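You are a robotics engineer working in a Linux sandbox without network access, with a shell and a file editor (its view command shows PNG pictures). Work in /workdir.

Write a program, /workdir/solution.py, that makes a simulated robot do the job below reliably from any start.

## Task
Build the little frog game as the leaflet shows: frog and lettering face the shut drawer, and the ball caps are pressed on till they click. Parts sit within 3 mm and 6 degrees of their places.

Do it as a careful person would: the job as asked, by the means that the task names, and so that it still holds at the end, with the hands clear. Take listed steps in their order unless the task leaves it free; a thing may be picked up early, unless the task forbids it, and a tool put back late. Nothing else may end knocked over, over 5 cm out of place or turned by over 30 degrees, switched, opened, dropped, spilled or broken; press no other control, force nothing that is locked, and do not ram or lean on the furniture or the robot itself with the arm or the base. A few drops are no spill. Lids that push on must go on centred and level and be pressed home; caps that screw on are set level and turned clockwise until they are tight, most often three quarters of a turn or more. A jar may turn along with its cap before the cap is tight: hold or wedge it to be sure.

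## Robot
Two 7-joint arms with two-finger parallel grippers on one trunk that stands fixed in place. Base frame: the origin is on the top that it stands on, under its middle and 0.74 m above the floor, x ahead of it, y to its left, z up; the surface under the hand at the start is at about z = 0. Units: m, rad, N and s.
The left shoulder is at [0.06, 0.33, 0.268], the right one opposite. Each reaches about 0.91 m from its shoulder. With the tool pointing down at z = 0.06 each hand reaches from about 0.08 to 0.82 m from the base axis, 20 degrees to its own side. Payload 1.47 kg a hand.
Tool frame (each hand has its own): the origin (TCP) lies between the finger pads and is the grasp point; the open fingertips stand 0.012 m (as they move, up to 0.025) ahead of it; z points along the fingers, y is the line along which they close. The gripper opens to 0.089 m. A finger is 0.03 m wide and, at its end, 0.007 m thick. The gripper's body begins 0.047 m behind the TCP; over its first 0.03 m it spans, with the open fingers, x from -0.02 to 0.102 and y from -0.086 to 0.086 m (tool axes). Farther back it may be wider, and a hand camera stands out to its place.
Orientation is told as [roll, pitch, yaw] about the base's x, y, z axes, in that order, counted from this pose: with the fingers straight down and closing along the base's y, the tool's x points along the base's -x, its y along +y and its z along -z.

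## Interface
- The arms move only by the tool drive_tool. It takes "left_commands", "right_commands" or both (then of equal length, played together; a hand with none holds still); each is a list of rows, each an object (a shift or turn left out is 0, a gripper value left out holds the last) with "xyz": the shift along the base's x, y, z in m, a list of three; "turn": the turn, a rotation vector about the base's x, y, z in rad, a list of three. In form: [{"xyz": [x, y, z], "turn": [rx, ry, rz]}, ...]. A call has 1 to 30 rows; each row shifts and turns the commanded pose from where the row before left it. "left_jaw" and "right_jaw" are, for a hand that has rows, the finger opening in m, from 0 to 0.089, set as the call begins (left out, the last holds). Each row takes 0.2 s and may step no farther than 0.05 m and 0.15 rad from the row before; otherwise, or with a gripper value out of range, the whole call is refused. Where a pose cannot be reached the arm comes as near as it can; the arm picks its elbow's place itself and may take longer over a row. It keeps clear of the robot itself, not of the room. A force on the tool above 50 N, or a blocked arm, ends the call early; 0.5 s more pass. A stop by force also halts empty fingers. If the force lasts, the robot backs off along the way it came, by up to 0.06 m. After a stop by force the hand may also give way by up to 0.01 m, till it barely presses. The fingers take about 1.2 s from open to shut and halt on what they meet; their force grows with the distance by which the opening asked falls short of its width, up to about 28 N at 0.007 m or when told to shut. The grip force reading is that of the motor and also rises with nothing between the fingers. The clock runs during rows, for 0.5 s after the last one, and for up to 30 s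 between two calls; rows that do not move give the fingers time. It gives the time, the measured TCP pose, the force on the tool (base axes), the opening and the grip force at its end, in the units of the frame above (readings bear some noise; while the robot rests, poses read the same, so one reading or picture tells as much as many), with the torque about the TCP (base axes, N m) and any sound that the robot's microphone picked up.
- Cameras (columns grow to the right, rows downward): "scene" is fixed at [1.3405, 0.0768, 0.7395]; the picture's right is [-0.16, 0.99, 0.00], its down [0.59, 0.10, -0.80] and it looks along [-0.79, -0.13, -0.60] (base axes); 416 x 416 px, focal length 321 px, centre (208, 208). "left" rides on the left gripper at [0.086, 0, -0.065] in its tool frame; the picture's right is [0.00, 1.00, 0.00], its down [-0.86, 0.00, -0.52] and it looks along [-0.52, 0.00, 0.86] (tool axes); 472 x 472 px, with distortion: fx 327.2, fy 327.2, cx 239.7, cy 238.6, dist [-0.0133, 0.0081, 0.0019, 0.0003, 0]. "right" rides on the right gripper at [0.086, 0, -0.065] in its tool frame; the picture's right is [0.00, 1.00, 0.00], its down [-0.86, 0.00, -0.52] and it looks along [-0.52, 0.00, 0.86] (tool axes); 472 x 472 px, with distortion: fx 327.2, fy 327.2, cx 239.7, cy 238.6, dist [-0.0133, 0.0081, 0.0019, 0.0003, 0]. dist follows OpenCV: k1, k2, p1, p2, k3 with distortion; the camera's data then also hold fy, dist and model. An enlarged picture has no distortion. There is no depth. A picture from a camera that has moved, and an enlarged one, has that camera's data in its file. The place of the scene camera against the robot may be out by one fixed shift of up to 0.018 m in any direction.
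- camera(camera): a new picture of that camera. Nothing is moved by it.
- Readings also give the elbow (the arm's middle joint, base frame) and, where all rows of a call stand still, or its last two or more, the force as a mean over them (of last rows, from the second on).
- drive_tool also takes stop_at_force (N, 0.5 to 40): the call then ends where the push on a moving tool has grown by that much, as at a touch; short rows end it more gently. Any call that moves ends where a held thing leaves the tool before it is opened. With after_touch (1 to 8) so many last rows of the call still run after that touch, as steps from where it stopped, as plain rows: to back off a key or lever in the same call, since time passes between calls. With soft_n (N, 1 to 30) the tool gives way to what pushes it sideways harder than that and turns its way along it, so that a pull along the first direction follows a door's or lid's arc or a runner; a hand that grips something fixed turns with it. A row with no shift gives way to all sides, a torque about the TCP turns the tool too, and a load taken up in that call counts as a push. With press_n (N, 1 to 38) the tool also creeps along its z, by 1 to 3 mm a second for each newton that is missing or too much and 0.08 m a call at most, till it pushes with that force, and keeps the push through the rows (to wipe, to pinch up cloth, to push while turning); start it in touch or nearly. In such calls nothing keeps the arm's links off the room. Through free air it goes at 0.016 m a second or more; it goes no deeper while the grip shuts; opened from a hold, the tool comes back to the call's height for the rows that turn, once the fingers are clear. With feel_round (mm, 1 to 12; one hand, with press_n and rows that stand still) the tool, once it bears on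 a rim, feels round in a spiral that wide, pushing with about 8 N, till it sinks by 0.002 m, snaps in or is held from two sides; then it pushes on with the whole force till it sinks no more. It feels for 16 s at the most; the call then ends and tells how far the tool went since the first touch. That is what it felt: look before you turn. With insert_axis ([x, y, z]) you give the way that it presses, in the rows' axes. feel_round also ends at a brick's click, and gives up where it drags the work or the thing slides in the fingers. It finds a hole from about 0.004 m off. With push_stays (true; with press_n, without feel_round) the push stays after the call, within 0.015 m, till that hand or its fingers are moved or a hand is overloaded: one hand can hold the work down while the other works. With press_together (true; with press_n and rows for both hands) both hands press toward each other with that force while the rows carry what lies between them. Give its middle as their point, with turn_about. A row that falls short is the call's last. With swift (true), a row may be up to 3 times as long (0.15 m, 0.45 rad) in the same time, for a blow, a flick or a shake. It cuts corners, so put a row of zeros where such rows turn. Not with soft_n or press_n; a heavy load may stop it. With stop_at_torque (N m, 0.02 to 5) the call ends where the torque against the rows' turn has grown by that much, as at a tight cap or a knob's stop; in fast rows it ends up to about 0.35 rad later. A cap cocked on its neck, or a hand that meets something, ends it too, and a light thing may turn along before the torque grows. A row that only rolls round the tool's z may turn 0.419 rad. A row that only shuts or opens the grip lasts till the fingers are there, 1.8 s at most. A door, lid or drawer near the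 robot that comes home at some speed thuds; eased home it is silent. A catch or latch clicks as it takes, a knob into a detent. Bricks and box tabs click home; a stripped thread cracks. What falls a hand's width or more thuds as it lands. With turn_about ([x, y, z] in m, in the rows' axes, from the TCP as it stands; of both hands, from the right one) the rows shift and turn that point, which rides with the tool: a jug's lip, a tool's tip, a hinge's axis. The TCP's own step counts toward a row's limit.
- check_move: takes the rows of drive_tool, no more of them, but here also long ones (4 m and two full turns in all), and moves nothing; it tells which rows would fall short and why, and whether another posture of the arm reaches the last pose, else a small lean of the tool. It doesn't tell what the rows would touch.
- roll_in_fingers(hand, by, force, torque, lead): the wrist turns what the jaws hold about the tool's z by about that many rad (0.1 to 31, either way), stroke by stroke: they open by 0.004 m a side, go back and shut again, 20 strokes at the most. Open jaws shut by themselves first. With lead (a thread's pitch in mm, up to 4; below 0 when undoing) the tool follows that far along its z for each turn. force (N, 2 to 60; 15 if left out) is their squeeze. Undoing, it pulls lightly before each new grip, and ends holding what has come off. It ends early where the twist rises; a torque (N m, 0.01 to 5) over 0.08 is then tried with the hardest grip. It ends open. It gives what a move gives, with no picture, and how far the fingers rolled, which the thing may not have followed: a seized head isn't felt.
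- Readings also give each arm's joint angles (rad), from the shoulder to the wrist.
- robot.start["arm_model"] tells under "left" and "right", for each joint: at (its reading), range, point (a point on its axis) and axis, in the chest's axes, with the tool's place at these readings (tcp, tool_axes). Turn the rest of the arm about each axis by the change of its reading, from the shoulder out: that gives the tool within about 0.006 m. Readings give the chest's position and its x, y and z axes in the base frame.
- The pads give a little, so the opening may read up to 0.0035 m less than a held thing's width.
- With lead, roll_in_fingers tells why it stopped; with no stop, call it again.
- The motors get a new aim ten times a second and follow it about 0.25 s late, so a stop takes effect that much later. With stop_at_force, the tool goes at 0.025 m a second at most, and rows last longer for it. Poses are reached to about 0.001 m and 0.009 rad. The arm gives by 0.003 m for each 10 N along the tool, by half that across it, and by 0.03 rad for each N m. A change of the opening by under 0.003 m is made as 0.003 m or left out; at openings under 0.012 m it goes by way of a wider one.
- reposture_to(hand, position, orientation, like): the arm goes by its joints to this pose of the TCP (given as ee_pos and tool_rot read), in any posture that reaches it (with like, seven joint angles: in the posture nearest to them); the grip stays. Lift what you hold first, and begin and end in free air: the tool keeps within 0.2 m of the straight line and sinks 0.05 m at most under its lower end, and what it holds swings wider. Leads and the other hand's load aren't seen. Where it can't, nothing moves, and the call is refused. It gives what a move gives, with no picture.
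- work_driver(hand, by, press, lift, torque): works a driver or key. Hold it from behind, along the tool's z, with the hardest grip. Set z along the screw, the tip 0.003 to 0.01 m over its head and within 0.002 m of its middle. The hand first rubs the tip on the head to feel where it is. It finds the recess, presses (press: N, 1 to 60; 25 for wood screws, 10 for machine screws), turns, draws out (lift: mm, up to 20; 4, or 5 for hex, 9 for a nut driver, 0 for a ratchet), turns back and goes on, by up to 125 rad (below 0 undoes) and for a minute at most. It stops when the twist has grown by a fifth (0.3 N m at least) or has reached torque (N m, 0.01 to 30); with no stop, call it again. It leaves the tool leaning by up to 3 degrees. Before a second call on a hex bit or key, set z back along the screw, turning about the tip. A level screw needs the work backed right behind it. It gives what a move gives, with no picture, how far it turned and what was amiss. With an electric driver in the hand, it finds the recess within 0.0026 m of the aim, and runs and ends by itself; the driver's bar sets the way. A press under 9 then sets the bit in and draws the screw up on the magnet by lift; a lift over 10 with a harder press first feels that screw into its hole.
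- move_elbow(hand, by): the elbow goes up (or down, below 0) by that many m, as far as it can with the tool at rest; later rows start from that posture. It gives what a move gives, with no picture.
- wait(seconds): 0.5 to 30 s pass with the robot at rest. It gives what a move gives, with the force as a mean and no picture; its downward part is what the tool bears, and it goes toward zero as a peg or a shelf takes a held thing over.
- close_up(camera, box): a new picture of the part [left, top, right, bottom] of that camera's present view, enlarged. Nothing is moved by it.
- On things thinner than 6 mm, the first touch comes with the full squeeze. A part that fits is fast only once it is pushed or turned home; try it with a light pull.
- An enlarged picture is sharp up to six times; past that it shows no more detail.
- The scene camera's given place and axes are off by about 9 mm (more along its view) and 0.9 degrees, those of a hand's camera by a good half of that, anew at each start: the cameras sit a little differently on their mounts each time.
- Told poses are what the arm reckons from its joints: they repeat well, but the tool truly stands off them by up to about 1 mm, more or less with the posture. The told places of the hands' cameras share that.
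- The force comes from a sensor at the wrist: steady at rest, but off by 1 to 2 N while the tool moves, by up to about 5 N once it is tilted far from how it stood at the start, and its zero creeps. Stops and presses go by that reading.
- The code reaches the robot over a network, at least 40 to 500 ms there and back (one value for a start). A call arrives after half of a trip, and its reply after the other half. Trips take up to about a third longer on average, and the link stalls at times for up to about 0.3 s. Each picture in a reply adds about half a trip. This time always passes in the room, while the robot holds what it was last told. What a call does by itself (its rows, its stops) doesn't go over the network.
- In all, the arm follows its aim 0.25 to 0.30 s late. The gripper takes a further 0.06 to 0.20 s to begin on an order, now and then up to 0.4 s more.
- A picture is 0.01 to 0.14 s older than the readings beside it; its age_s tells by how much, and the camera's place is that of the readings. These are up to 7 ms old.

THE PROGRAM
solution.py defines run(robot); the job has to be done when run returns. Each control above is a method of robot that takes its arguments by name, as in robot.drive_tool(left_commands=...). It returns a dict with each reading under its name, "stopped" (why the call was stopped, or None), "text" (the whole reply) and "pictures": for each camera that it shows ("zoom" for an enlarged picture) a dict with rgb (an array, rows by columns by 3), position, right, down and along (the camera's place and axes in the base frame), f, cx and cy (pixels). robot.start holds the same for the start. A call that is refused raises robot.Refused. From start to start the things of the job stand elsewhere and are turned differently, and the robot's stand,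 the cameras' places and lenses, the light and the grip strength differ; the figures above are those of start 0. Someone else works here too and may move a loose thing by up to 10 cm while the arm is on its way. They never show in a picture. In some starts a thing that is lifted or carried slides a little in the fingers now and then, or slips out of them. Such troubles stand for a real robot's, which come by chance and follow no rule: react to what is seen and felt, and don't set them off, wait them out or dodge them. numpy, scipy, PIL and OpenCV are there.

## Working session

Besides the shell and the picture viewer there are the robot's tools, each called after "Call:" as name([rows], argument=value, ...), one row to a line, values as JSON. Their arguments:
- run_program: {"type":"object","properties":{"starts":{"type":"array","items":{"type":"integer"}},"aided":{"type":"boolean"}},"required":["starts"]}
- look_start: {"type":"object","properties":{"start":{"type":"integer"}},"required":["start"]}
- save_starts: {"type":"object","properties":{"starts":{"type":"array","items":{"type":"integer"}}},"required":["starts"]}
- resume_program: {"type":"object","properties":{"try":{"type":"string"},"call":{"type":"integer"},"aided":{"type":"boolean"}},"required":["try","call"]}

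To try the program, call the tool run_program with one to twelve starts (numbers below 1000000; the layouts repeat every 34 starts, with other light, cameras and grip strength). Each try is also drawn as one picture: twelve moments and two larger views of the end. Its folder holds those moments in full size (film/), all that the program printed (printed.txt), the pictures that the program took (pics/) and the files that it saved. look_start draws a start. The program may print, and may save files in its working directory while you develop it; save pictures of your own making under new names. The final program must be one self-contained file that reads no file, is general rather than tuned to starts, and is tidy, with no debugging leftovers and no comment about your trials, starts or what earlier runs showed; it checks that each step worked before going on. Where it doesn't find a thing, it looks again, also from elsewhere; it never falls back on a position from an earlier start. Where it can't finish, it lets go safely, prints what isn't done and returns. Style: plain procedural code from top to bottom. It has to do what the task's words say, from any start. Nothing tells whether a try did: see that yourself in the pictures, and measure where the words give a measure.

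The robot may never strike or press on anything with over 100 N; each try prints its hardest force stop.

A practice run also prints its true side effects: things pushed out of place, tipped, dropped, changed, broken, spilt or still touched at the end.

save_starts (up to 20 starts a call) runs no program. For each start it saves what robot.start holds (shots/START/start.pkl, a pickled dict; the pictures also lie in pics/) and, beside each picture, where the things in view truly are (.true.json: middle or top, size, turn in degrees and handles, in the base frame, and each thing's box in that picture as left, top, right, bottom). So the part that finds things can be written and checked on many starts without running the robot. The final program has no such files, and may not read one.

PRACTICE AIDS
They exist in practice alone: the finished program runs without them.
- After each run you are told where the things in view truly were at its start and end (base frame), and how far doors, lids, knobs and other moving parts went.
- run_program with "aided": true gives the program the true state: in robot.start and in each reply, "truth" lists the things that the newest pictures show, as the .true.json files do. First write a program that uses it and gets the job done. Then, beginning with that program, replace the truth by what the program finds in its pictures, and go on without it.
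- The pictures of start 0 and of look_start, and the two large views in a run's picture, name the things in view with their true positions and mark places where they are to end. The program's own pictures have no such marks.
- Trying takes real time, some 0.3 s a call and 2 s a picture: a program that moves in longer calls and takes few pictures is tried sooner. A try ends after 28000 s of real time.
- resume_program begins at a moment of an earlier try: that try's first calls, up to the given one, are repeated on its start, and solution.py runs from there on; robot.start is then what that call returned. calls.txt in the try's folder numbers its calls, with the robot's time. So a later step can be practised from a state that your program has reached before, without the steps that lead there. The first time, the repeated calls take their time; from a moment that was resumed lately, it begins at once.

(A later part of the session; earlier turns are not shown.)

Call:
run_program(starts=[524,525,526,527,528,529,530,531,532,533,534,535])

```text
start 524: the program ran to its end; ended at 852 s after 315 calls; force stops 0; side effects: none; picture: runs/053_start524/film.png
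truly, at the start (base frame, m): game case middle [0.391, -0.149, 0.089], turned -65.0 degrees; side board middle [0.173, 0.039, 0.053], turned 135.0 degrees; side board middle [0.209, 0.074, 0.053], turned 135.0 degrees; frog middle [0.459, -0.373, 0.033], turned 176.0 degrees; mill post middle [0.368, 0.092, 0.03], turned 135.0 degrees; bridge middle [0.283, 0.177, 0.033], turned -135.0 degrees; mill post middle [0.332, 0.127, 0.03], turned 135.0 degrees; bridge middle [0.23, 0.23, 0.033], turned -135.0 degrees; mill wheel middle [0.568, -0.397, 0.015], turned 147.0 degrees; score drawer middle [0.704, -0.282, 0.019], turned 139.0 degrees; ball cap middle [0.534, -0.475, 0.013], turned -153.0 degrees; ball cap middle [0.612, -0.554, 0.013], turned 167.0 degrees; leaflet middle [0.435, -0.593, 0.133], turned 136.0 degrees
truly, at the end (base frame, m): game case middle [0.49, -0.039, 0.089], turned -49.0 degrees; back board middle [0.566, 0.026, 0.124], turned -49.0 degrees; side board middle [0.419, 0.043, 0.107], turned 41.0 degrees; side board middle [0.562, -0.122, 0.107], turned 41.0 degrees; frog middle [0.491, -0.04, 0.091], turned -49.0 degrees; mill post middle [0.425, -0.061, 0.072], turned 130.0 degrees; bridge middle [0.448, 0.014, 0.075], turned 131.0 degrees; mill post middle [0.459, -0.1, 0.072], turned 131.0 degrees; bridge middle [0.537, -0.089, 0.075], turned 131.0 degrees; mill wheel middle [0.443, -0.081, 0.088], turned 131.0 degrees; score drawer middle [0.469, -0.058, 0.027], turned -49.0 degrees; ball cap middle [0.638, -0.057, 0.186], turned -78.0 degrees; ball cap middle [0.494, 0.11, 0.186], turned 145.0 degrees
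The game is built.

start 525: the program ran to its end; ended at 108 s after 54 calls; force stops 0; side effects: none; picture: runs/053_start525/film.png
truly, at the start (base frame, m): game case middle [0.441, -0.035, 0.089], turned -149.0 degrees; back board middle [0.138, 0.074, 0.07], turned 135.0 degrees; side board middle [0.173, 0.11, 0.053], turned 135.0 degrees; side board middle [0.209, 0.145, 0.053], turned 135.0 degrees; frog middle [0.49, -0.276, 0.033], turned 141.0 degrees; mill post middle [0.368, 0.163, 0.03], turned 135.0 degrees; bridge middle [0.283, 0.247, 0.033], turned -135.0 degrees; mill post middle [0.332, 0.198, 0.03], turned 135.0 degrees; bridge middle [0.23, 0.301, 0.033], turned -135.0 degrees; mill wheel middle [0.756, -0.472, 0.015], turned 31.0 degrees; score drawer middle [0.692, -0.205, 0.019], turned 135.0 degrees; ball cap middle [0.821, -0.311, 0.013], turned -13.0 degrees; ball cap middle [0.567, -0.385, 0.013], turned -67.0 degrees; leaflet middle [0.376, -0.54, 0.133], turned 131.0 degrees
truly, at the end (base frame, m): game case middle [0.441, -0.035, 0.089], turned -149.0 degrees; back board middle [0.138, 0.074, 0.07], turned 135.0 degrees; side board middle [0.173, 0.11, 0.053], turned 135.0 degrees; side board middle [0.209, 0.145, 0.053], turned 135.0 degrees; frog middle [0.49, -0.276, 0.033], turned 141.0 degrees; mill post middle [0.368, 0.163, 0.03], turned 135.0 degrees; bridge middle [0.283, 0.247, 0.033], turned -135.0 degrees; mill post middle [0.332, 0.198, 0.03], turned 135.0 degrees; bridge middle [0.23, 0.301, 0.033], turned -135.0 degrees; mill wheel middle [0.756, -0.472, 0.015], turned 31.0 degrees; score drawer middle [0.692, -0.205, 0.019], turned 135.0 degrees; ball cap middle [0.821, -0.311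, 0.013], turned -13.0 degrees; ball cap middle [0.567, -0.385, 0.013], turned -67.0 degrees
Stopped: the case was not found.
Not done: drawer, frog, bridge 1, bridge 2, post 1, post 2, wheel, back, side 1, side 2, cap 1, cap 2.

start 526: the program ran to its end; ended at 1050 s after 399 calls; force stops 0; side effects: none; picture: runs/053_start526/film.png
truly, at the start (base frame, m): game case middle [0.38, -0.166, 0.089], turned -53.0 degrees; back board middle [0.103, 0.039, 0.07], turned 135.0 degrees; side board middle [0.138, 0.074, 0.053], turned 135.0 degrees; side board middle [0.173, 0.11, 0.053], turned 135.0 degrees; frog middle [0.473, 0.044, 0.033], turned 116.0 degrees; mill post middle [0.332, 0.127, 0.03], turned 135.0 degrees; bridge middle [0.247, 0.212, 0.033], turned -135.0 degrees; mill post middle [0.297, 0.163, 0.03], turned 135.0 degrees; bridge middle [0.194, 0.265, 0.033], turned -135.0 degrees; mill wheel middle [0.528, -0.507, 0.015], turned 17.0 degrees; score drawer middle [0.68, -0.247, 0.019], turned -135.0 degrees; ball cap middle [0.622, -0.464, 0.013], turned 127.0 degrees; ball cap middle [0.536, -0.379, 0.013], turned 125.0 degrees; leaflet middle [0.378, -0.577, 0.133], turned 137.0 degrees
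truly, at the end (base frame, m): game case middle [0.403, -0.109, 0.089], turned 41.0 degrees; back board middle [0.337, -0.034, 0.124], turned 41.0 degrees; side board middle [0.322, -0.18, 0.107], turned 131.0 degrees; side board middle [0.485, -0.036, 0.107], turned 131.0 degrees; frog middle [0.404, -0.109, 0.091], turned 41.0 degrees; mill post middle [0.426, -0.174, 0.072], turned -139.0 degrees; bridge middle [0.35, -0.152, 0.075], turned 41.0 degrees; mill post middle [0.465, -0.139, 0.072], turned 41.0 degrees; bridge middle [0.453, -0.062, 0.075], turned -139.0 degrees; mill wheel middle [0.446, -0.157, 0.088], turned 41.0 degrees; score drawer middle [0.421, -0.131, 0.027], turned 41.0 degrees; ball cap middle [0.42, 0.039, 0.186], turned 86.0 degrees; ball cap middle [0.254, -0.106, 0.186], turned -169.0 degrees
The game is built.

start 527: the program ran to its end; ended at 779 s after 301 calls; force stops 0; side effects: none; picture: runs/053_start527/film.png
truly, at the start (base frame, m): game case middle [0.376, -0.108, 0.089], turned -32.0 degrees; back board middle [0.103, 0.039, 0.07], turned 135.0 degrees; side board middle [0.138, 0.074, 0.053], turned 135.0 degrees; side board middle [0.173, 0.11, 0.053], turned 135.0 degrees; frog middle [0.479, -0.287, 0.033], turned 145.0 degrees; mill post middle [0.332, 0.127, 0.03], turned 135.0 degrees; bridge middle [0.247, 0.212, 0.033], turned -135.0 degrees; mill post middle [0.297, 0.163, 0.03], turned 135.0 degrees; bridge middle [0.194, 0.265, 0.033], turned -135.0 degrees; mill wheel middle [0.549, -0.392, 0.015], turned 115.0 degrees; score drawer middle [0.67, -0.229, 0.019], turned 53.0 degrees; ball cap middle [0.681, -0.514, 0.013], turned -95.0 degrees; ball cap middle [0.57, -0.509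, 0.013], turned 127.0 degrees; leaflet middle [0.4, -0.561, 0.133], turned 136.0 degrees
truly, at the end (base frame, m): game case middle [0.474, -0.01, 0.089], turned -44.0 degrees; back board middle [0.543, 0.061, 0.124], turned -44.0 degrees; side board middle [0.396, 0.067, 0.107], turned 46.0 degrees; side board middle [0.552, -0.086, 0.107], turned 46.0 degrees; frog middle [0.473, -0.01, 0.091], turned -44.0 degrees; mill post middle [0.41, -0.037, 0.072], turned 136.0 degrees; bridge middle [0.426, 0.04, 0.075], turned -44.0 degrees; mill post middle [0.448, -0.073, 0.072], turned 136.0 degrees; bridge middle [0.524, -0.055, 0.075], turned -44.0 degrees; mill wheel middle [0.429, -0.055, 0.088], turned -44.0 degrees; score drawer middle [0.454, -0.03, 0.027], turned -44.0 degrees; ball cap middle [0.622, -0.015, 0.186], turned -75.0 degrees; ball cap middle [0.465, 0.139, 0.186], turned 150.0 degrees
The game is built.

start 528: the program ran to its end; ended at 820 s after 334 calls; force stops 0; side effects: none; picture: runs/053_start528/film.png
truly, at the start (base frame, m): game case middle [0.48, 0.002, 0.089], turned 143.0 degrees; back board middle [0.138, 0.074, 0.07], turned 135.0 degrees; side board middle [0.173, 0.11, 0.053], turned 135.0 degrees; side board middle [0.209, 0.145, 0.053], turned 135.0 degrees; frog middle [0.526, -0.281, 0.033], turned 123.0 degrees; mill post middle [0.368, 0.163, 0.03], turned 135.0 degrees; bridge middle [0.283, 0.247, 0.033], turned -135.0 degrees; mill post middle [0.332, 0.198, 0.03], turned 135.0 degrees; bridge middle [0.23, 0.301, 0.033], turned -135.0 degrees; mill wheel middle [0.398, -0.225, 0.015], turned 180.0 degrees; score drawer middle [0.709, -0.195, 0.019], turned 136.0 degrees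; ball cap middle [0.642, -0.463, 0.013], turned 161.0 degrees; ball cap middle [0.502, -0.361, 0.013], turned -142.0 degrees; leaflet middle [0.412, -0.518, 0.133], turned 129.0 degrees
truly, at the end (base frame, m): game case middle [0.4, -0.106, 0.089], turned 140.0 degrees; back board middle [0.336, -0.181, 0.124], turned 140.0 degrees; side board middle [0.483, -0.176, 0.107], turned -130.0 degrees; side board middle [0.318, -0.035, 0.107], turned -130.0 degrees; frog middle [0.401, -0.105, 0.091], turned 140.0 degrees; mill post middle [0.461, -0.074, 0.072], turned 140.0 degrees; bridge middle [0.451, -0.151, 0.075], turned 140.0 degrees; mill post middle [0.422, -0.041, 0.072], turned 140.0 degrees; bridge middle [0.347, -0.063, 0.075], turned -40.0 degrees; mill wheel middle [0.442, -0.057, 0.088], turned 140.0 degrees; score drawer middle [0.418, -0.084, 0.027], turned 140.0 degrees; ball cap middle [0.251, -0.111, 0.186], turned 110.0 degrees; ball cap middle [0.419, -0.254, 0.186], turned -84.0 degrees
The game is built.

start 529: the program ran to its end; ended at 858 s after 331 calls; force stops 0; side effects: none; picture: runs/053_start529/film.png
truly, at the start (base frame, m): game case middle [0.419, -0.145, 0.089], turned 48.0 degrees; back board middle [0.138, 0.004, 0.07], turned 135.0 degrees; side board middle [0.173, 0.039, 0.053], turned 135.0 degrees; side board middle [0.209, 0.074, 0.053], turned 135.0 degrees; frog middle [0.583, -0.444, 0.033], turned -148.0 degrees; mill post middle [0.368, 0.092, 0.03], turned 135.0 degrees; bridge middle [0.283, 0.177, 0.033], turned -135.0 degrees; mill post middle [0.332, 0.127, 0.03], turned 135.0 degrees; bridge middle [0.23, 0.23, 0.033], turned -135.0 degrees; mill wheel middle [0.689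, -0.5, 0.015], turned -50.0 degrees; score drawer middle [0.792, -0.362, 0.019], turned 148.0 degrees; ball cap middle [0.625, -0.216, 0.013], turned 76.0 degrees; ball cap middle [0.547, -0.321, 0.013], turned 140.0 degrees; leaflet middle [0.352, -0.55, 0.133], turned 139.0 degrees
truly, at the end (base frame, m): game case middle [0.419, -0.145, 0.089], turned 48.0 degrees; back board middle [0.345, -0.078, 0.124], turned 48.0 degrees; side board middle [0.346, -0.226, 0.107], turned 138.0 degrees; side board middle [0.492, -0.064, 0.107], turned 138.0 degrees; frog middle [0.42, -0.145, 0.091], turned 48.0 degrees; mill post middle [0.449, -0.207, 0.072], turned 48.0 degrees; bridge middle [0.372, -0.194, 0.075], turned 48.0 degrees; mill post middle [0.484, -0.168, 0.072], turned 48.0 degrees; bridge middle [0.463, -0.093, 0.075], turned 48.0 degrees; mill wheel middle [0.467, -0.187, 0.088], turned 48.0 degrees; score drawer middle [0.44, -0.164, 0.027], turned 48.0 degrees; ball cap middle [0.418, 0.004, 0.186], turned 110.0 degrees; ball cap middle [0.271, -0.16, 0.186], turned 178.0 degrees
The game is built.

start 530: the program ran to its end; ended at 857 s after 333 calls; force stops 0; side effects: none; picture: runs/053_start530/film.png
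truly, at the start (base frame, m): game case middle [0.541, -0.058, 0.089], turned -41.0 degrees; back board middle [0.138, 0.074, 0.07], turned 135.0 degrees; side board middle [0.173, 0.11, 0.053], turned 135.0 degrees; side board middle [0.209, 0.145, 0.053], turned 135.0 degrees; frog middle [0.337, -0.176, 0.033], turned -127.0 degrees; mill post middle [0.368, 0.163, 0.03], turned 135.0 degrees; bridge middle [0.283, 0.247, 0.033], turned -135.0 degrees; mill post middle [0.332, 0.198, 0.03], turned 135.0 degrees; bridge middle [0.23, 0.301, 0.033], turned -135.0 degrees; mill wheel middle [0.433, -0.294, 0.015], turned -107.0 degrees; score drawer middle [0.754, -0.324, 0.019], turned -131.0 degrees; ball cap middle [0.513, -0.313, 0.013], turned 106.0 degrees; ball cap middle [0.572, -0.397, 0.013], turned -57.0 degrees; leaflet middle [0.389, -0.504, 0.133], turned 126.0 degrees
truly, at the end (base frame, m): game case middle [0.535, -0.068, 0.089], turned 20.0 degrees; back board middle [0.502, 0.025, 0.124], turned 20.0 degrees; side board middle [0.432, -0.105, 0.107], turned 110.0 degrees; side board middle [0.638, -0.031, 0.107], turned 110.0 degrees; frog middle [0.536, -0.069, 0.091], turned 20.0 degrees; mill post middle [0.532, -0.137, 0.072], turned -160.0 degrees; bridge middle [0.47, -0.089, 0.075], turned 20.0 degrees; mill post middle [0.581, -0.12, 0.072], turned 20.0 degrees; bridge middle [0.598, -0.043, 0.075], turned 20.0 degrees; mill wheel middle [0.557, -0.129, 0.088], turned 20.0 degrees; score drawer middle [0.543, -0.095, 0.027], turned 20.0 degrees; ball cap middle [0.397, -0.011, 0.186], turned 140.0 degrees; ball cap middle [0.604, 0.063, 0.186], turned 153.0 degrees
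The game is built.

start 531: the program ran to its end; ended at 1127 s after 432 calls; force stops 0; side effects: none; picture: runs/053_start531/film.png
truly, at the start (base frame, m): game case middle [0.362, -0.084, 0.089], turned 136.0 degrees; back board middle [0.138, 0.074, 0.07], turned 135.0 degrees; side board middle [0.173, 0.11, 0.053], turned 135.0 degrees; side board middle [0.209, 0.145, 0.053], turned 135.0 degrees; frog middle [0.466, 0.08, 0.033], turned 177.0 degrees; mill post middle [0.368, 0.163, 0.03], turned 135.0 degrees; bridge middle [0.283, 0.247, 0.033], turned -135.0 degrees; mill post middle [0.332, 0.198, 0.03], turned 135.0 degrees; bridge middle [0.23, 0.301, 0.033], turned -135.0 degrees; mill wheel middle [0.487, -0.326, 0.015], turned 32.0 degrees; score drawer middle [0.683, -0.174, 0.019], turned -42.0 degrees; ball cap middle [0.655, -0.448, 0.013], turned -97.0 degrees; ball cap middle [0.693, -0.398, 0.013], turned -173.0 degrees; leaflet middle [0.434, -0.521, 0.133], turned 139.0 degrees
truly, at the end (base frame, m): game case middle [0.362, -0.084, 0.089], turned 136.0 degrees; back board middle [0.294, -0.155, 0.124], turned 136.0 degrees; side board middle [0.441, -0.16, 0.107], turned -134.0 degrees; side board middle [0.284, -0.009, 0.107], turned -134.0 degrees; frog middle [0.363, -0.084, 0.091], turned 136.0 degrees; mill post middle [0.426, -0.057, 0.072], turned 135.0 degrees; bridge middle [0.409, -0.133, 0.075], turned 135.0 degrees; mill post middle [0.388, -0.021, 0.072], turned 136.0 degrees; bridge middle [0.312, -0.038, 0.075], turned -45.0 degrees; mill wheel middle [0.408, -0.038, 0.088], turned 136.0 degrees; score drawer middle [0.382, -0.064, 0.027], turned 136.0 degrees; ball cap middle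 [0.371, -0.233, 0.186], turned -60.0 degrees; ball cap middle [0.214, -0.079, 0.186], turned -164.0 degrees
The game is built.

start 532: the program ran to its end; ended at 901 s after 326 calls; force stops 0; side effects: none; picture: runs/053_start532/film.png
truly, at the start (base frame, m): game case middle [0.408, -0.129, 0.089], turned -150.0 degrees; back board middle [0.138, 0.004, 0.07], turned 135.0 degrees; side board middle [0.173, 0.039, 0.053], turned 135.0 degrees; side board middle [0.209, 0.074, 0.053], turned 135.0 degrees; frog middle [0.528, -0.408, 0.033], turned 176.0 degrees; mill post middle [0.368, 0.092, 0.03], turned 135.0 degrees; bridge middle [0.283, 0.177, 0.033], turned -135.0 degrees; mill post middle [0.332, 0.127, 0.03], turned 135.0 degrees; bridge middle [0.23, 0.23, 0.033], turned -135.0 degrees; mill wheel middle [0.622, -0.066, 0.015], turned 28.0 degrees; score drawer middle [0.724, -0.295, 0.019], turned 143.0 degrees; ball cap middle [0.624, -0.529, 0.013], turned 131.0 degrees; ball cap middle [0.636, -0.464, 0.013], turned 73.0 degrees; leaflet middle [0.395, -0.536, 0.133], turned 135.0 degrees
truly, at the end (base frame, m): game case middle [0.444, -0.171, 0.089], turned 156.0 degrees; back board middle [0.404, -0.261, 0.124], turned 156.0 degrees; side board middle [0.544, -0.214, 0.107], turned -113.0 degrees; side board middle [0.345, -0.126, 0.107], turned -114.0 degrees; frog middle [0.445, -0.17, 0.091], turned 156.0 degrees; mill post middle [0.494, -0.122, 0.072], turned -24.0 degrees; bridge middle [0.506, -0.2, 0.075], turned 156.0 degrees; mill post middle [0.447, -0.101, 0.072], turned -24.0 degrees; bridge middle [0.382, -0.145, 0.075], turned 156.0 degrees; mill wheel middle [0.47, -0.112, 0.088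], turned 156.0 degrees; score drawer middle [0.455, -0.144, 0.027], turned 156.0 degrees; ball cap middle [0.505, -0.306, 0.186], turned -69.0 degrees; ball cap middle [0.303, -0.218, 0.186], turned 126.0 degrees
The game is built.

start 533: the program ran to its end; ended at 913 s after 348 calls; force stops 0; side effects: none; picture: runs/053_start533/film.png
truly, at the start (base frame, m): game case middle [0.446, -0.055, 0.089], turned -117.0 degrees; back board middle [0.138, 0.074, 0.07], turned 135.0 degrees; side board middle [0.173, 0.11, 0.053], turned 135.0 degrees; side board middle [0.209, 0.145, 0.053], turned 135.0 degrees; frog middle [0.724, -0.494, 0.033], turned -92.0 degrees; mill post middle [0.368, 0.163, 0.03], turned 135.0 degrees; bridge middle [0.283, 0.247, 0.033], turned -135.0 degrees; mill post middle [0.332, 0.198, 0.03], turned 135.0 degrees; bridge middle [0.23, 0.301, 0.033], turned -135.0 degrees; mill wheel middle [0.594, -0.391, 0.015], turned 157.0 degrees; score drawer middle [0.696, -0.209, 0.019], turned 135.0 degrees; ball cap middle [0.546, -0.322, 0.013], turned 50.0 degrees; ball cap middle [0.747, -0.386, 0.013], turned -8.0 degrees; leaflet middle [0.377, -0.498, 0.133], turned 124.0 degrees
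truly, at the end (base frame, m): game case middle [0.412, -0.118, 0.089], turned 149.0 degrees; back board middle [0.362, -0.203, 0.124], turned 149.0 degrees; side board middle [0.506, -0.174, 0.107], turned -121.0 degrees; side board middle [0.318, -0.062, 0.107], turned -121.0 degrees; frog middle [0.411, -0.117, 0.091], turned 149.0 degrees; mill post middle [0.467, -0.077, 0.072], turned 149.0 degrees; bridge middle [0.47, -0.154, 0.075], turned -31.0 degrees; mill post middle [0.423, -0.05, 0.072], turned 149.0 degrees; bridge middle [0.352, -0.085, 0.075], turned 149.0 degrees; mill wheel middle [0.445, -0.063, 0.088], turned -31.0 degrees; score drawer middle [0.426, -0.093, 0.027], turned 149.0 degrees; ball cap middle [0.455, -0.26, 0.186], turned -73.0 degrees; ball cap middle [0.266, -0.148, 0.186], turned 107.0 degrees
The game is built.

start 534: the program ran to its end; ended at 665 s after 284 calls; force stops 0; side effects: none; picture: runs/053_start534/film.png
truly, at the start (base frame, m): game case middle [0.398, -0.127, 0.089], turned 123.0 degrees; back board middle [0.138, 0.004, 0.07], turned 135.0 degrees; side board middle [0.173, 0.039, 0.053], turned 135.0 degrees; side board middle [0.209, 0.074, 0.053], turned 135.0 degrees; frog middle [0.529, -0.359, 0.033], turned -2.0 degrees; mill post middle [0.368, 0.092, 0.03], turned 135.0 degrees; bridge middle [0.283, 0.177, 0.033], turned -135.0 degrees; mill post middle [0.332, 0.127, 0.03], turned 135.0 degrees; bridge middle [0.23, 0.23, 0.033], turned -135.0 degrees; mill wheel middle [0.273, -0.328, 0.015], turned 27.0 degrees; score drawer middle [0.685, -0.259, 0.019], turned -40.0 degrees; ball cap middle [0.596, -0.467, 0.013], turned -125.0 degrees; ball cap middle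 [0.694, -0.457, 0.013], turned 45.0 degrees; leaflet middle [0.457, -0.603, 0.133], turned 138.0 degrees
truly, at the end (base frame, m): game case middle [0.398, -0.127, 0.089], turned 123.0 degrees; back board middle [0.315, -0.181, 0.124], turned 123.0 degrees; side board middle [0.458, -0.218, 0.107], turned -147.0 degrees; side board middle [0.338, -0.036, 0.107], turned -147.0 degrees; frog middle [0.399, -0.127, 0.091], turned 123.0 degrees; mill post middle [0.466, -0.114, 0.072], turned 123.0 degrees; bridge middle [0.434, -0.185, 0.075], turned -57.0 degrees; mill post middle [0.438, -0.07, 0.072], turned 123.0 degrees; bridge middle [0.359, -0.071, 0.075], turned -57.0 degrees; mill wheel middle [0.452, -0.092, 0.088], turned 123.0 degrees; score drawer middle [0.422, -0.112, 0.027], turned 123.0 degrees; ball cap middle [0.375, -0.274, 0.186], turned -57.0 degrees; ball cap middle [0.254, -0.09, 0.186], turned -177.0 degrees
The game is built.

start 535: the program ran to its end; ended at 764 s after 320 calls; force stops 0; side effects: none; picture: runs/053_start535/film.png
truly, at the start (base frame, m): game case middle [0.377, -0.131, 0.089], turned 140.0 degrees; back board middle [0.138, 0.004, 0.07], turned 135.0 degrees; side board middle [0.173, 0.039, 0.053], turned 135.0 degrees; side board middle [0.209, 0.074, 0.053], turned 135.0 degrees; frog middle [0.47, -0.319, 0.033], turned -27.0 degrees; mill post middle [0.368, 0.092, 0.03], turned 135.0 degrees; bridge middle [0.283, 0.177, 0.033], turned -135.0 degrees; mill post middle [0.332, 0.127, 0.03], turned 135.0 degrees; bridge middle [0.23, 0.23, 0.033], turned -135.0 degrees; mill wheel middle [0.621, -0.547, 0.015], turned 112.0 degrees; score drawer middle [0.71, -0.27, 0.019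], turned 32.0 degrees; ball cap middle [0.503, -0.453, 0.013], turned -37.0 degrees; ball cap middle [0.52, -0.53, 0.013], turned -59.0 degrees; leaflet middle [0.352, -0.583, 0.133], turned 135.0 degrees
truly, at the end (base frame, m): game case middle [0.377, -0.131, 0.089], turned 140.0 degrees; back board middle [0.313, -0.207, 0.124], turned 140.0 degrees; side board middle [0.461, -0.2, 0.107], turned -130.0 degrees; side board middle [0.294, -0.061, 0.107], turned -130.0 degrees; frog middle [0.378, -0.129, 0.091], turned 140.0 degrees; mill post middle [0.438, -0.098, 0.072], turned -40.0 degrees; bridge middle [0.428, -0.175, 0.075], turned 140.0 degrees; mill post middle [0.398, -0.065, 0.072], turned 140.0 degrees; bridge middle [0.324, -0.088, 0.075], turned 140.0 degrees; mill wheel middle [0.419, -0.082, 0.088], turned -39.0 degrees; score drawer middle [0.395, -0.109, 0.027], turned 140.0 degrees; ball cap middle [0.228, -0.137, 0.186], turned 171.0 degrees; ball cap middle [0.397, -0.278, 0.186], turned -84.0 degrees
The game is built.
```

```bash
cd /workdir && ls runs/053_start525 runs/053_start525/pics | head -80 && cat src/60_survey.py
```

```text
runs/053_start525:
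calls.txt
film
film.png
pics
printed.txt
solution.py

runs/053_start525/pics:
000_left.json
000_left.png
000_right.json
000_right.png
000_scene.json
000_scene.png
005_zoom.json
005_zoom.png
006_zoom.json
006_zoom.png
010_zoom.json
010_zoom.png
013_zoom.json
013_zoom.png
015_zoom.json
015_zoom.png
018_zoom.json
018_zoom.png
019_zoom.json
019_zoom.png
022_zoom.json
022_zoom.png
025_zoom.json
025_zoom.png
027_zoom.json
027_zoom.png
030_zoom.json
030_zoom.png
031_zoom.json
031_zoom.png
034_zoom.json
034_zoom.png
037_zoom.json
037_zoom.png
040_zoom.json
040_zoom.png
044_zoom.json
044_zoom.png
045_zoom.json
045_zoom.png
049_zoom.json
049_zoom.png
053_zoom.json
053_zoom.png
056_zoom.json
056_zoom.png
059_zoom.json
059_zoom.png
060_zoom.json
060_zoom.png
062_zoom.json
062_zoom.png
065_zoom.json
065_zoom.png
067_zoom.json
067_zoom.png


# ---------------------------------------------------------------- surveying the table

FREE = (8, 8, 8, 0.02, 0.02, 0.05)
# How far a thing's middle may lie from a spot of its colour.
REACHES = {'case': 130, 'drawer': 80, 'board rack': 90, 'peg rack': 110, 'back': 60, 'side': 60, 'post': 36}
# Where the hand looks over the table from: bearing and distance from the shoulder, and which way it faces from that bearing.
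SWEEP = [(-5, 520, -115), (15, 400, -140), (15, 540, -30), (50, 480, 100),
         (75, 430, 40), (35, 560, -60), (30, 330, 170), (-20, 400, 60), (0, 600, 30), (40, 400, -100)]


def upright(x, y, z, heading):
    """The tool pointing down, with its camera looking along the heading."""
    return flat(x, y, heading, z) @ DOWN


def azimuth(place):
    return np.arctan2(*(place[:2] - ARM['shoulder'][:2])[::-1])


def lookout(place, turn):
    """A pose high up from which the hand's camera sees a place, facing that many degrees from the arm's own way."""
    heading = azimuth(place) + turn * DEG
    return raised(upright(*carry(flat(*place[:2], heading), (-90, 0, 310)), heading), CRUISE)


def sweep_poses():
    return [upright(*carry(flat(*ARM['shoulder'][:2], bearing * DEG), (radius, 0, 400)), (bearing + turn) * DEG)
            for bearing, radius, turn in SWEEP]


def visits(poses):
    """Takes the hand to each of the poses in turn; an empty hand leaves out those that it can't get to."""
    for pose in poses:
        try:
            travel(pose, None if ARM['held'] else 89)
        except Failed:
            if ARM['held']:
                raise
        else:
            yield pose


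def close_views(middle, radius):
    """Enlarged views of a place, from three sides and from the scene camera."""
    views = [look('right', middle, radius) for _ in visits(lookout(middle, turn) for turn in (60, 180, 300))]
    return views + [look('scene', middle, radius)]


def calibrate(camera, fits, pose, leeway):
    """Finds how the camera truly sits from fits of the case in single views; gives the case's pose and the worst misfit."""
    matches = [body['matches'][0] for body in fits]
    mount = MOUNT[camera]
    priors = np.r_[(12, 12, 12) if camera == 'scene' else (4, 4, 8), [0.012] * 3, leeway, ([0.3] * 3 + [0.001] * 3) * len(fits)]

    def errors(values):
        sixes = (values * priors).reshape(-1, 6)
        eyes = [match['view']['told'] @ twist(slop) @ mount @ twist(sixes[0]) for match, slop in zip(matches, sixes[2:])]
        pixels = [misses(match, pose @ twist(sixes[1]), eye) / match['grain'] for match, eye in zip(matches, eyes)]
        return np.concatenate([np.arcsinh(np.concatenate(pixels)), values])

    values = optimize.least_squares(errors, np.zeros(len(priors)), max_nfev=40).x
    sixes = (values * priors).reshape(-1, 6)
    MOUNT[camera] = mount @ twist(sixes[0])
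    return pose @ twist(sixes[1]), abs(values[12:]).max()


def best_spot(kind, views, others):
    found = [locate(kind, views, others, spot, REACHES.get(kind, 30)) for spot in spots(kind, views, others, 3)]
    return max(found, key=lambda body: body['merit'], default=dict(merit=0))


def calibrate_hand(case):
    """Looks at the case from all round. Gives the views, or None if they don't agree on its place."""
    views, fits = [], []
    for turn, aside in ((60, 0), (180, 80), (180, -80), (300, 0)):
        heading = azimuth(case['pose'][:3, 3]) + turn * DEG
        travel(upright(*carry(flat(*case['pose'][:2, 3], heading), (-70, aside, 280)), heading), jaw=89)
        views.append(look())
        if not fits:
            case = locate('case', views, [], case['pose'][:3, 3], 160)
        fits.append(fit(case, views[-1:], [], 20, FREE))
        if fits[-1]['score'] < 0.7:
            return None
    pose, misfit = calibrate('right', fits, case['pose'], (10, 10, 0.15, 0.0005, 0.0005, 0.05))
    if misfit > 5:
        MOUNT['right'] = np.eye(4)
        return None
    WORLD['case'] = body_of('case', flat(*pose[:2, 3], yaw_of(pose)))
    return views


def calibrate_scene():
    case = WORLD['case']
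    for zoom in (1.8, 1.05):
        middle, radius = extent(case)
        view = look('scene', middle, zoom * radius)
        seen = case
        if zoom > 1.5:
            seen = locate('case', [view], [], middle, 80)
            seen['pose'] = flat(*seen['pose'][:2, 3], yaw_of(case['pose']))
        seen = fit(seen, [view], others_than('case'), 10, (20, 20, 20, 0.02, 0.02, 0.03))
        if seen['score'] > 0.5:
            calibrate('scene', [seen], case['pose'], [0.01] * 3 + [1e-4] * 3)


def stereo_points(views):
    """Places of the features that pairs of views share."""
    finder = cv2.SIFT_create(contrastThreshold=0.02)
    features = [finder.detectAndCompute(view['rgb'].mean(2).astype(np.uint8), None) for view in views]
    points = [np.zeros((0, 3))]
    for i, j in itertools.combinations(range(len(views)), 2):
        if min(len(features[i][0]), len(features[j][0])) < 2:
            continue
        pairs = [a for a, b in cv2.BFMatcher().knnMatch(features[i][1], features[j][1], k=2) if a.distance < 0.8 * b.distance]
        first, one = rays(views[i], np.array([features[i][0][a.queryIdx].pt for a in pairs]).reshape(-1, 2))
        second, two = rays(views[j], np.array([features[j][0][a.trainIdx].pt for a in pairs]).reshape(-1, 2))
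        across = np.cross(one, two)
        depth = (np.cross(second - first, two) * across).sum(1) / ((across ** 2).sum(1) + 1e-9)
        good = (abs(unit(across) @ (second - first)) < 2.5) & (norm(across, axis=1) > 0.12) & (depth > 100) & (depth < 900)
        points.append((first + one * depth[:, None])[good])
    return np.vstack(points)


def find_leaflet(views):
    """The leaflet is the leaning plane that holds the most features."""
    points = stereo_points(views)
    points = points[(points[:, 2] > 20) & (points[:, 2] < 270)]
    best = np.zeros(0, bool), None
    for yaw in np.arange(360) * DEG if len(points) else []:
        backs = points @ [-np.sin(yaw), np.cos(yaw), -LEAN]
        near = abs(backs - backs[:, None]) < 4
        if near.sum(1).max() > best[0].sum():
            best = near[near.sum(1).argmax()], yaw
    if best[0].sum() > 50 and np.ptp(points[best[0], 2]) > 100:
        along, back, up = carry(flat(0, 0, -best[1]), points[best[0]]).T
        slope, foot = np.polyfit(along, back - LEAN * up, 1)
        middle = np.quantile(along, [0.01, 0.99]).mean()
        WORLD['leaflet'] = body_of('leaflet', flat(0, 0, best[1]) @ flat(middle, foot + slope * middle, slope))


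def find_things(views):
    """Adds what is still unknown and is seen in the views to the world."""
    if 'leaflet' not in WORLD:
        find_leaflet(views)
    for kind in ('drawer', 'board rack', 'peg rack', 'frog'):
        body = best_spot(kind, views, others_than()) if kind not in WORLD else dict(merit=0)
        if body['merit'] > 0.5:
            WORLD[kind] = body_of(kind, body['pose'])
            for part, slot in SLOTS.get(kind, []):
                WORLD[new_name(part)] = dict(body_of(part, body['pose'] @ slot), base=kind, seat=slot, rack=kind, slot=slot)
    reds = [max((locate(kind, views, others_than(), spot, 20) for kind in ('cap', 'wheel')), key=lambda body: body['merit'])
            for spot in spots('cap', views, others_than(), 6)]
    for body in sorted(reds, key=lambda body: -body['merit']):
        if body['merit'] > 0.5 and new_name(body['kind']) and all(norm(extent(body)[0] - extent(other)[0]) > 22 for other in others_than()):
            WORLD[new_name(body['kind'])] = body_of(body['kind'], body['pose'])


def new_name(kind):
    return next((name for name in PARTS if name.split()[0] == kind and name not in WORLD), None)


def find_case():
    """Finds the case and, by it, how the cameras sit. Gives the hand's views of it."""
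    for pose in sweep_poses()[:5]:
        case = best_spot('case', [look('scene'), look()], others_than())
        views = calibrate_hand(case) if case['merit'] > 0.4 else None
        if views:
            calibrate_scene()
            return views
        travel(pose)
    raise Failed('the case was not found')


def survey():
    park_left_arm()
    views = find_case()
    for count, _ in enumerate(visits(sweep_poses()), 1):
        views.append(look())
        place_lens()
        if count >= 4 and count % 2 == 0:
            find_things(views)
            if all(name in WORLD for name in PARTS + ['leaflet']):
                return
    missing = [name for name in PARTS if name not in WORLD]
    if missing:
        raise Failed('not found: ' + ', '.join(missing))


def ground_for(name):
    """The things that a part may come to lie on."""
    return [WORLD[base] for base in ('case', 'drawer', 'peg rack', 'board rack') if base != name]


def examine(name, spot):
    """Looks closely at a place for a part that may lie there any way up, or as it last stood."""
    kind, reach = WORLD[name]['kind'], REACHES.get(WORLD[name]['kind'], 25)
    height, colour = footing(spot, ground_for(name))
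    depths = (0, 12) if kind == 'cap' and colour == 'hole' else (0,)
    rests = [shift(z=height - depth) @ resting(kind, up) for depth in depths for up in UPS.get(kind, []) + tumbles(kind)]
    starts = turned(rests, range(0, 360, 15)) + [centred(WORLD[name])]
    return locate(kind, close_views(spot, extent(WORLD[name])[1] + reach + 10), others_than(name), spot, reach, starts, fallen=True)


def shun(name):
    """Counts a part as lost, and has the next search pass over the place where it was thought to be."""
    if name in PARTS[1:] and not WORLD[name].get('base'):
        WORLD[name].update(lost=True, shunned=[extent(WORLD[name])[0]])


def stays_put(name):
    """Looks for a thing that wasn't seen; tells whether it is where it was after all."""
    middle = extent(WORLD[name])[0]
    find_again(name)
    return norm(extent(WORLD[name])[0] - middle) < 5


def find_again(name):
    """Looks for a thing that isn't where it was: round its last place first, then all over the table."""
    kind, near = WORLD[name]['kind'], extent(WORLD[name])[0] * [1, 1, 0]
    others, views, best = others_than(name, *contents(name)), [], dict(merit=0, score=0)
    tried = WORLD[name].pop('shunned', [])
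    for _ in visits([lookout(near, turn) for turn in (120, 240, 40)] + [raised(pose, CRUISE) for pose in sweep_poses()]):
        views += [look()] + ([look('scene', near, 330)] if len(views) < 3 else [])
        if name in PARTS[1:]:
            fresh = [spot for spot in spots(kind, views, others, 12, ground_for(name), 0.03, near)
                     if all(norm((spot - old)[:2]) > 20 for old in tried)]
            tried += fresh[:1]
            body = examine(name, fresh[0]) if fresh else dict(merit=0)
        else:
            body = best_spot(kind, views, others)
        best = max(best, body, key=lambda each: each['merit'])
        early = len(views) < 7  # a doubtful find is taken only once there is no better one
        if best['merit'] > (0.62 if early else 0.52) and best['score'] > (0.55 if early else 0.4):
            WORLD[name].update(base=None, lost=False, searches=0)
            move_base(name, best['pose'])
            return
    WORLD[name].update(lost=name in PARTS, searches=WORLD[name].get('searches', 0) + 1)
    raise Failed(f'the {name} was not found again')
```

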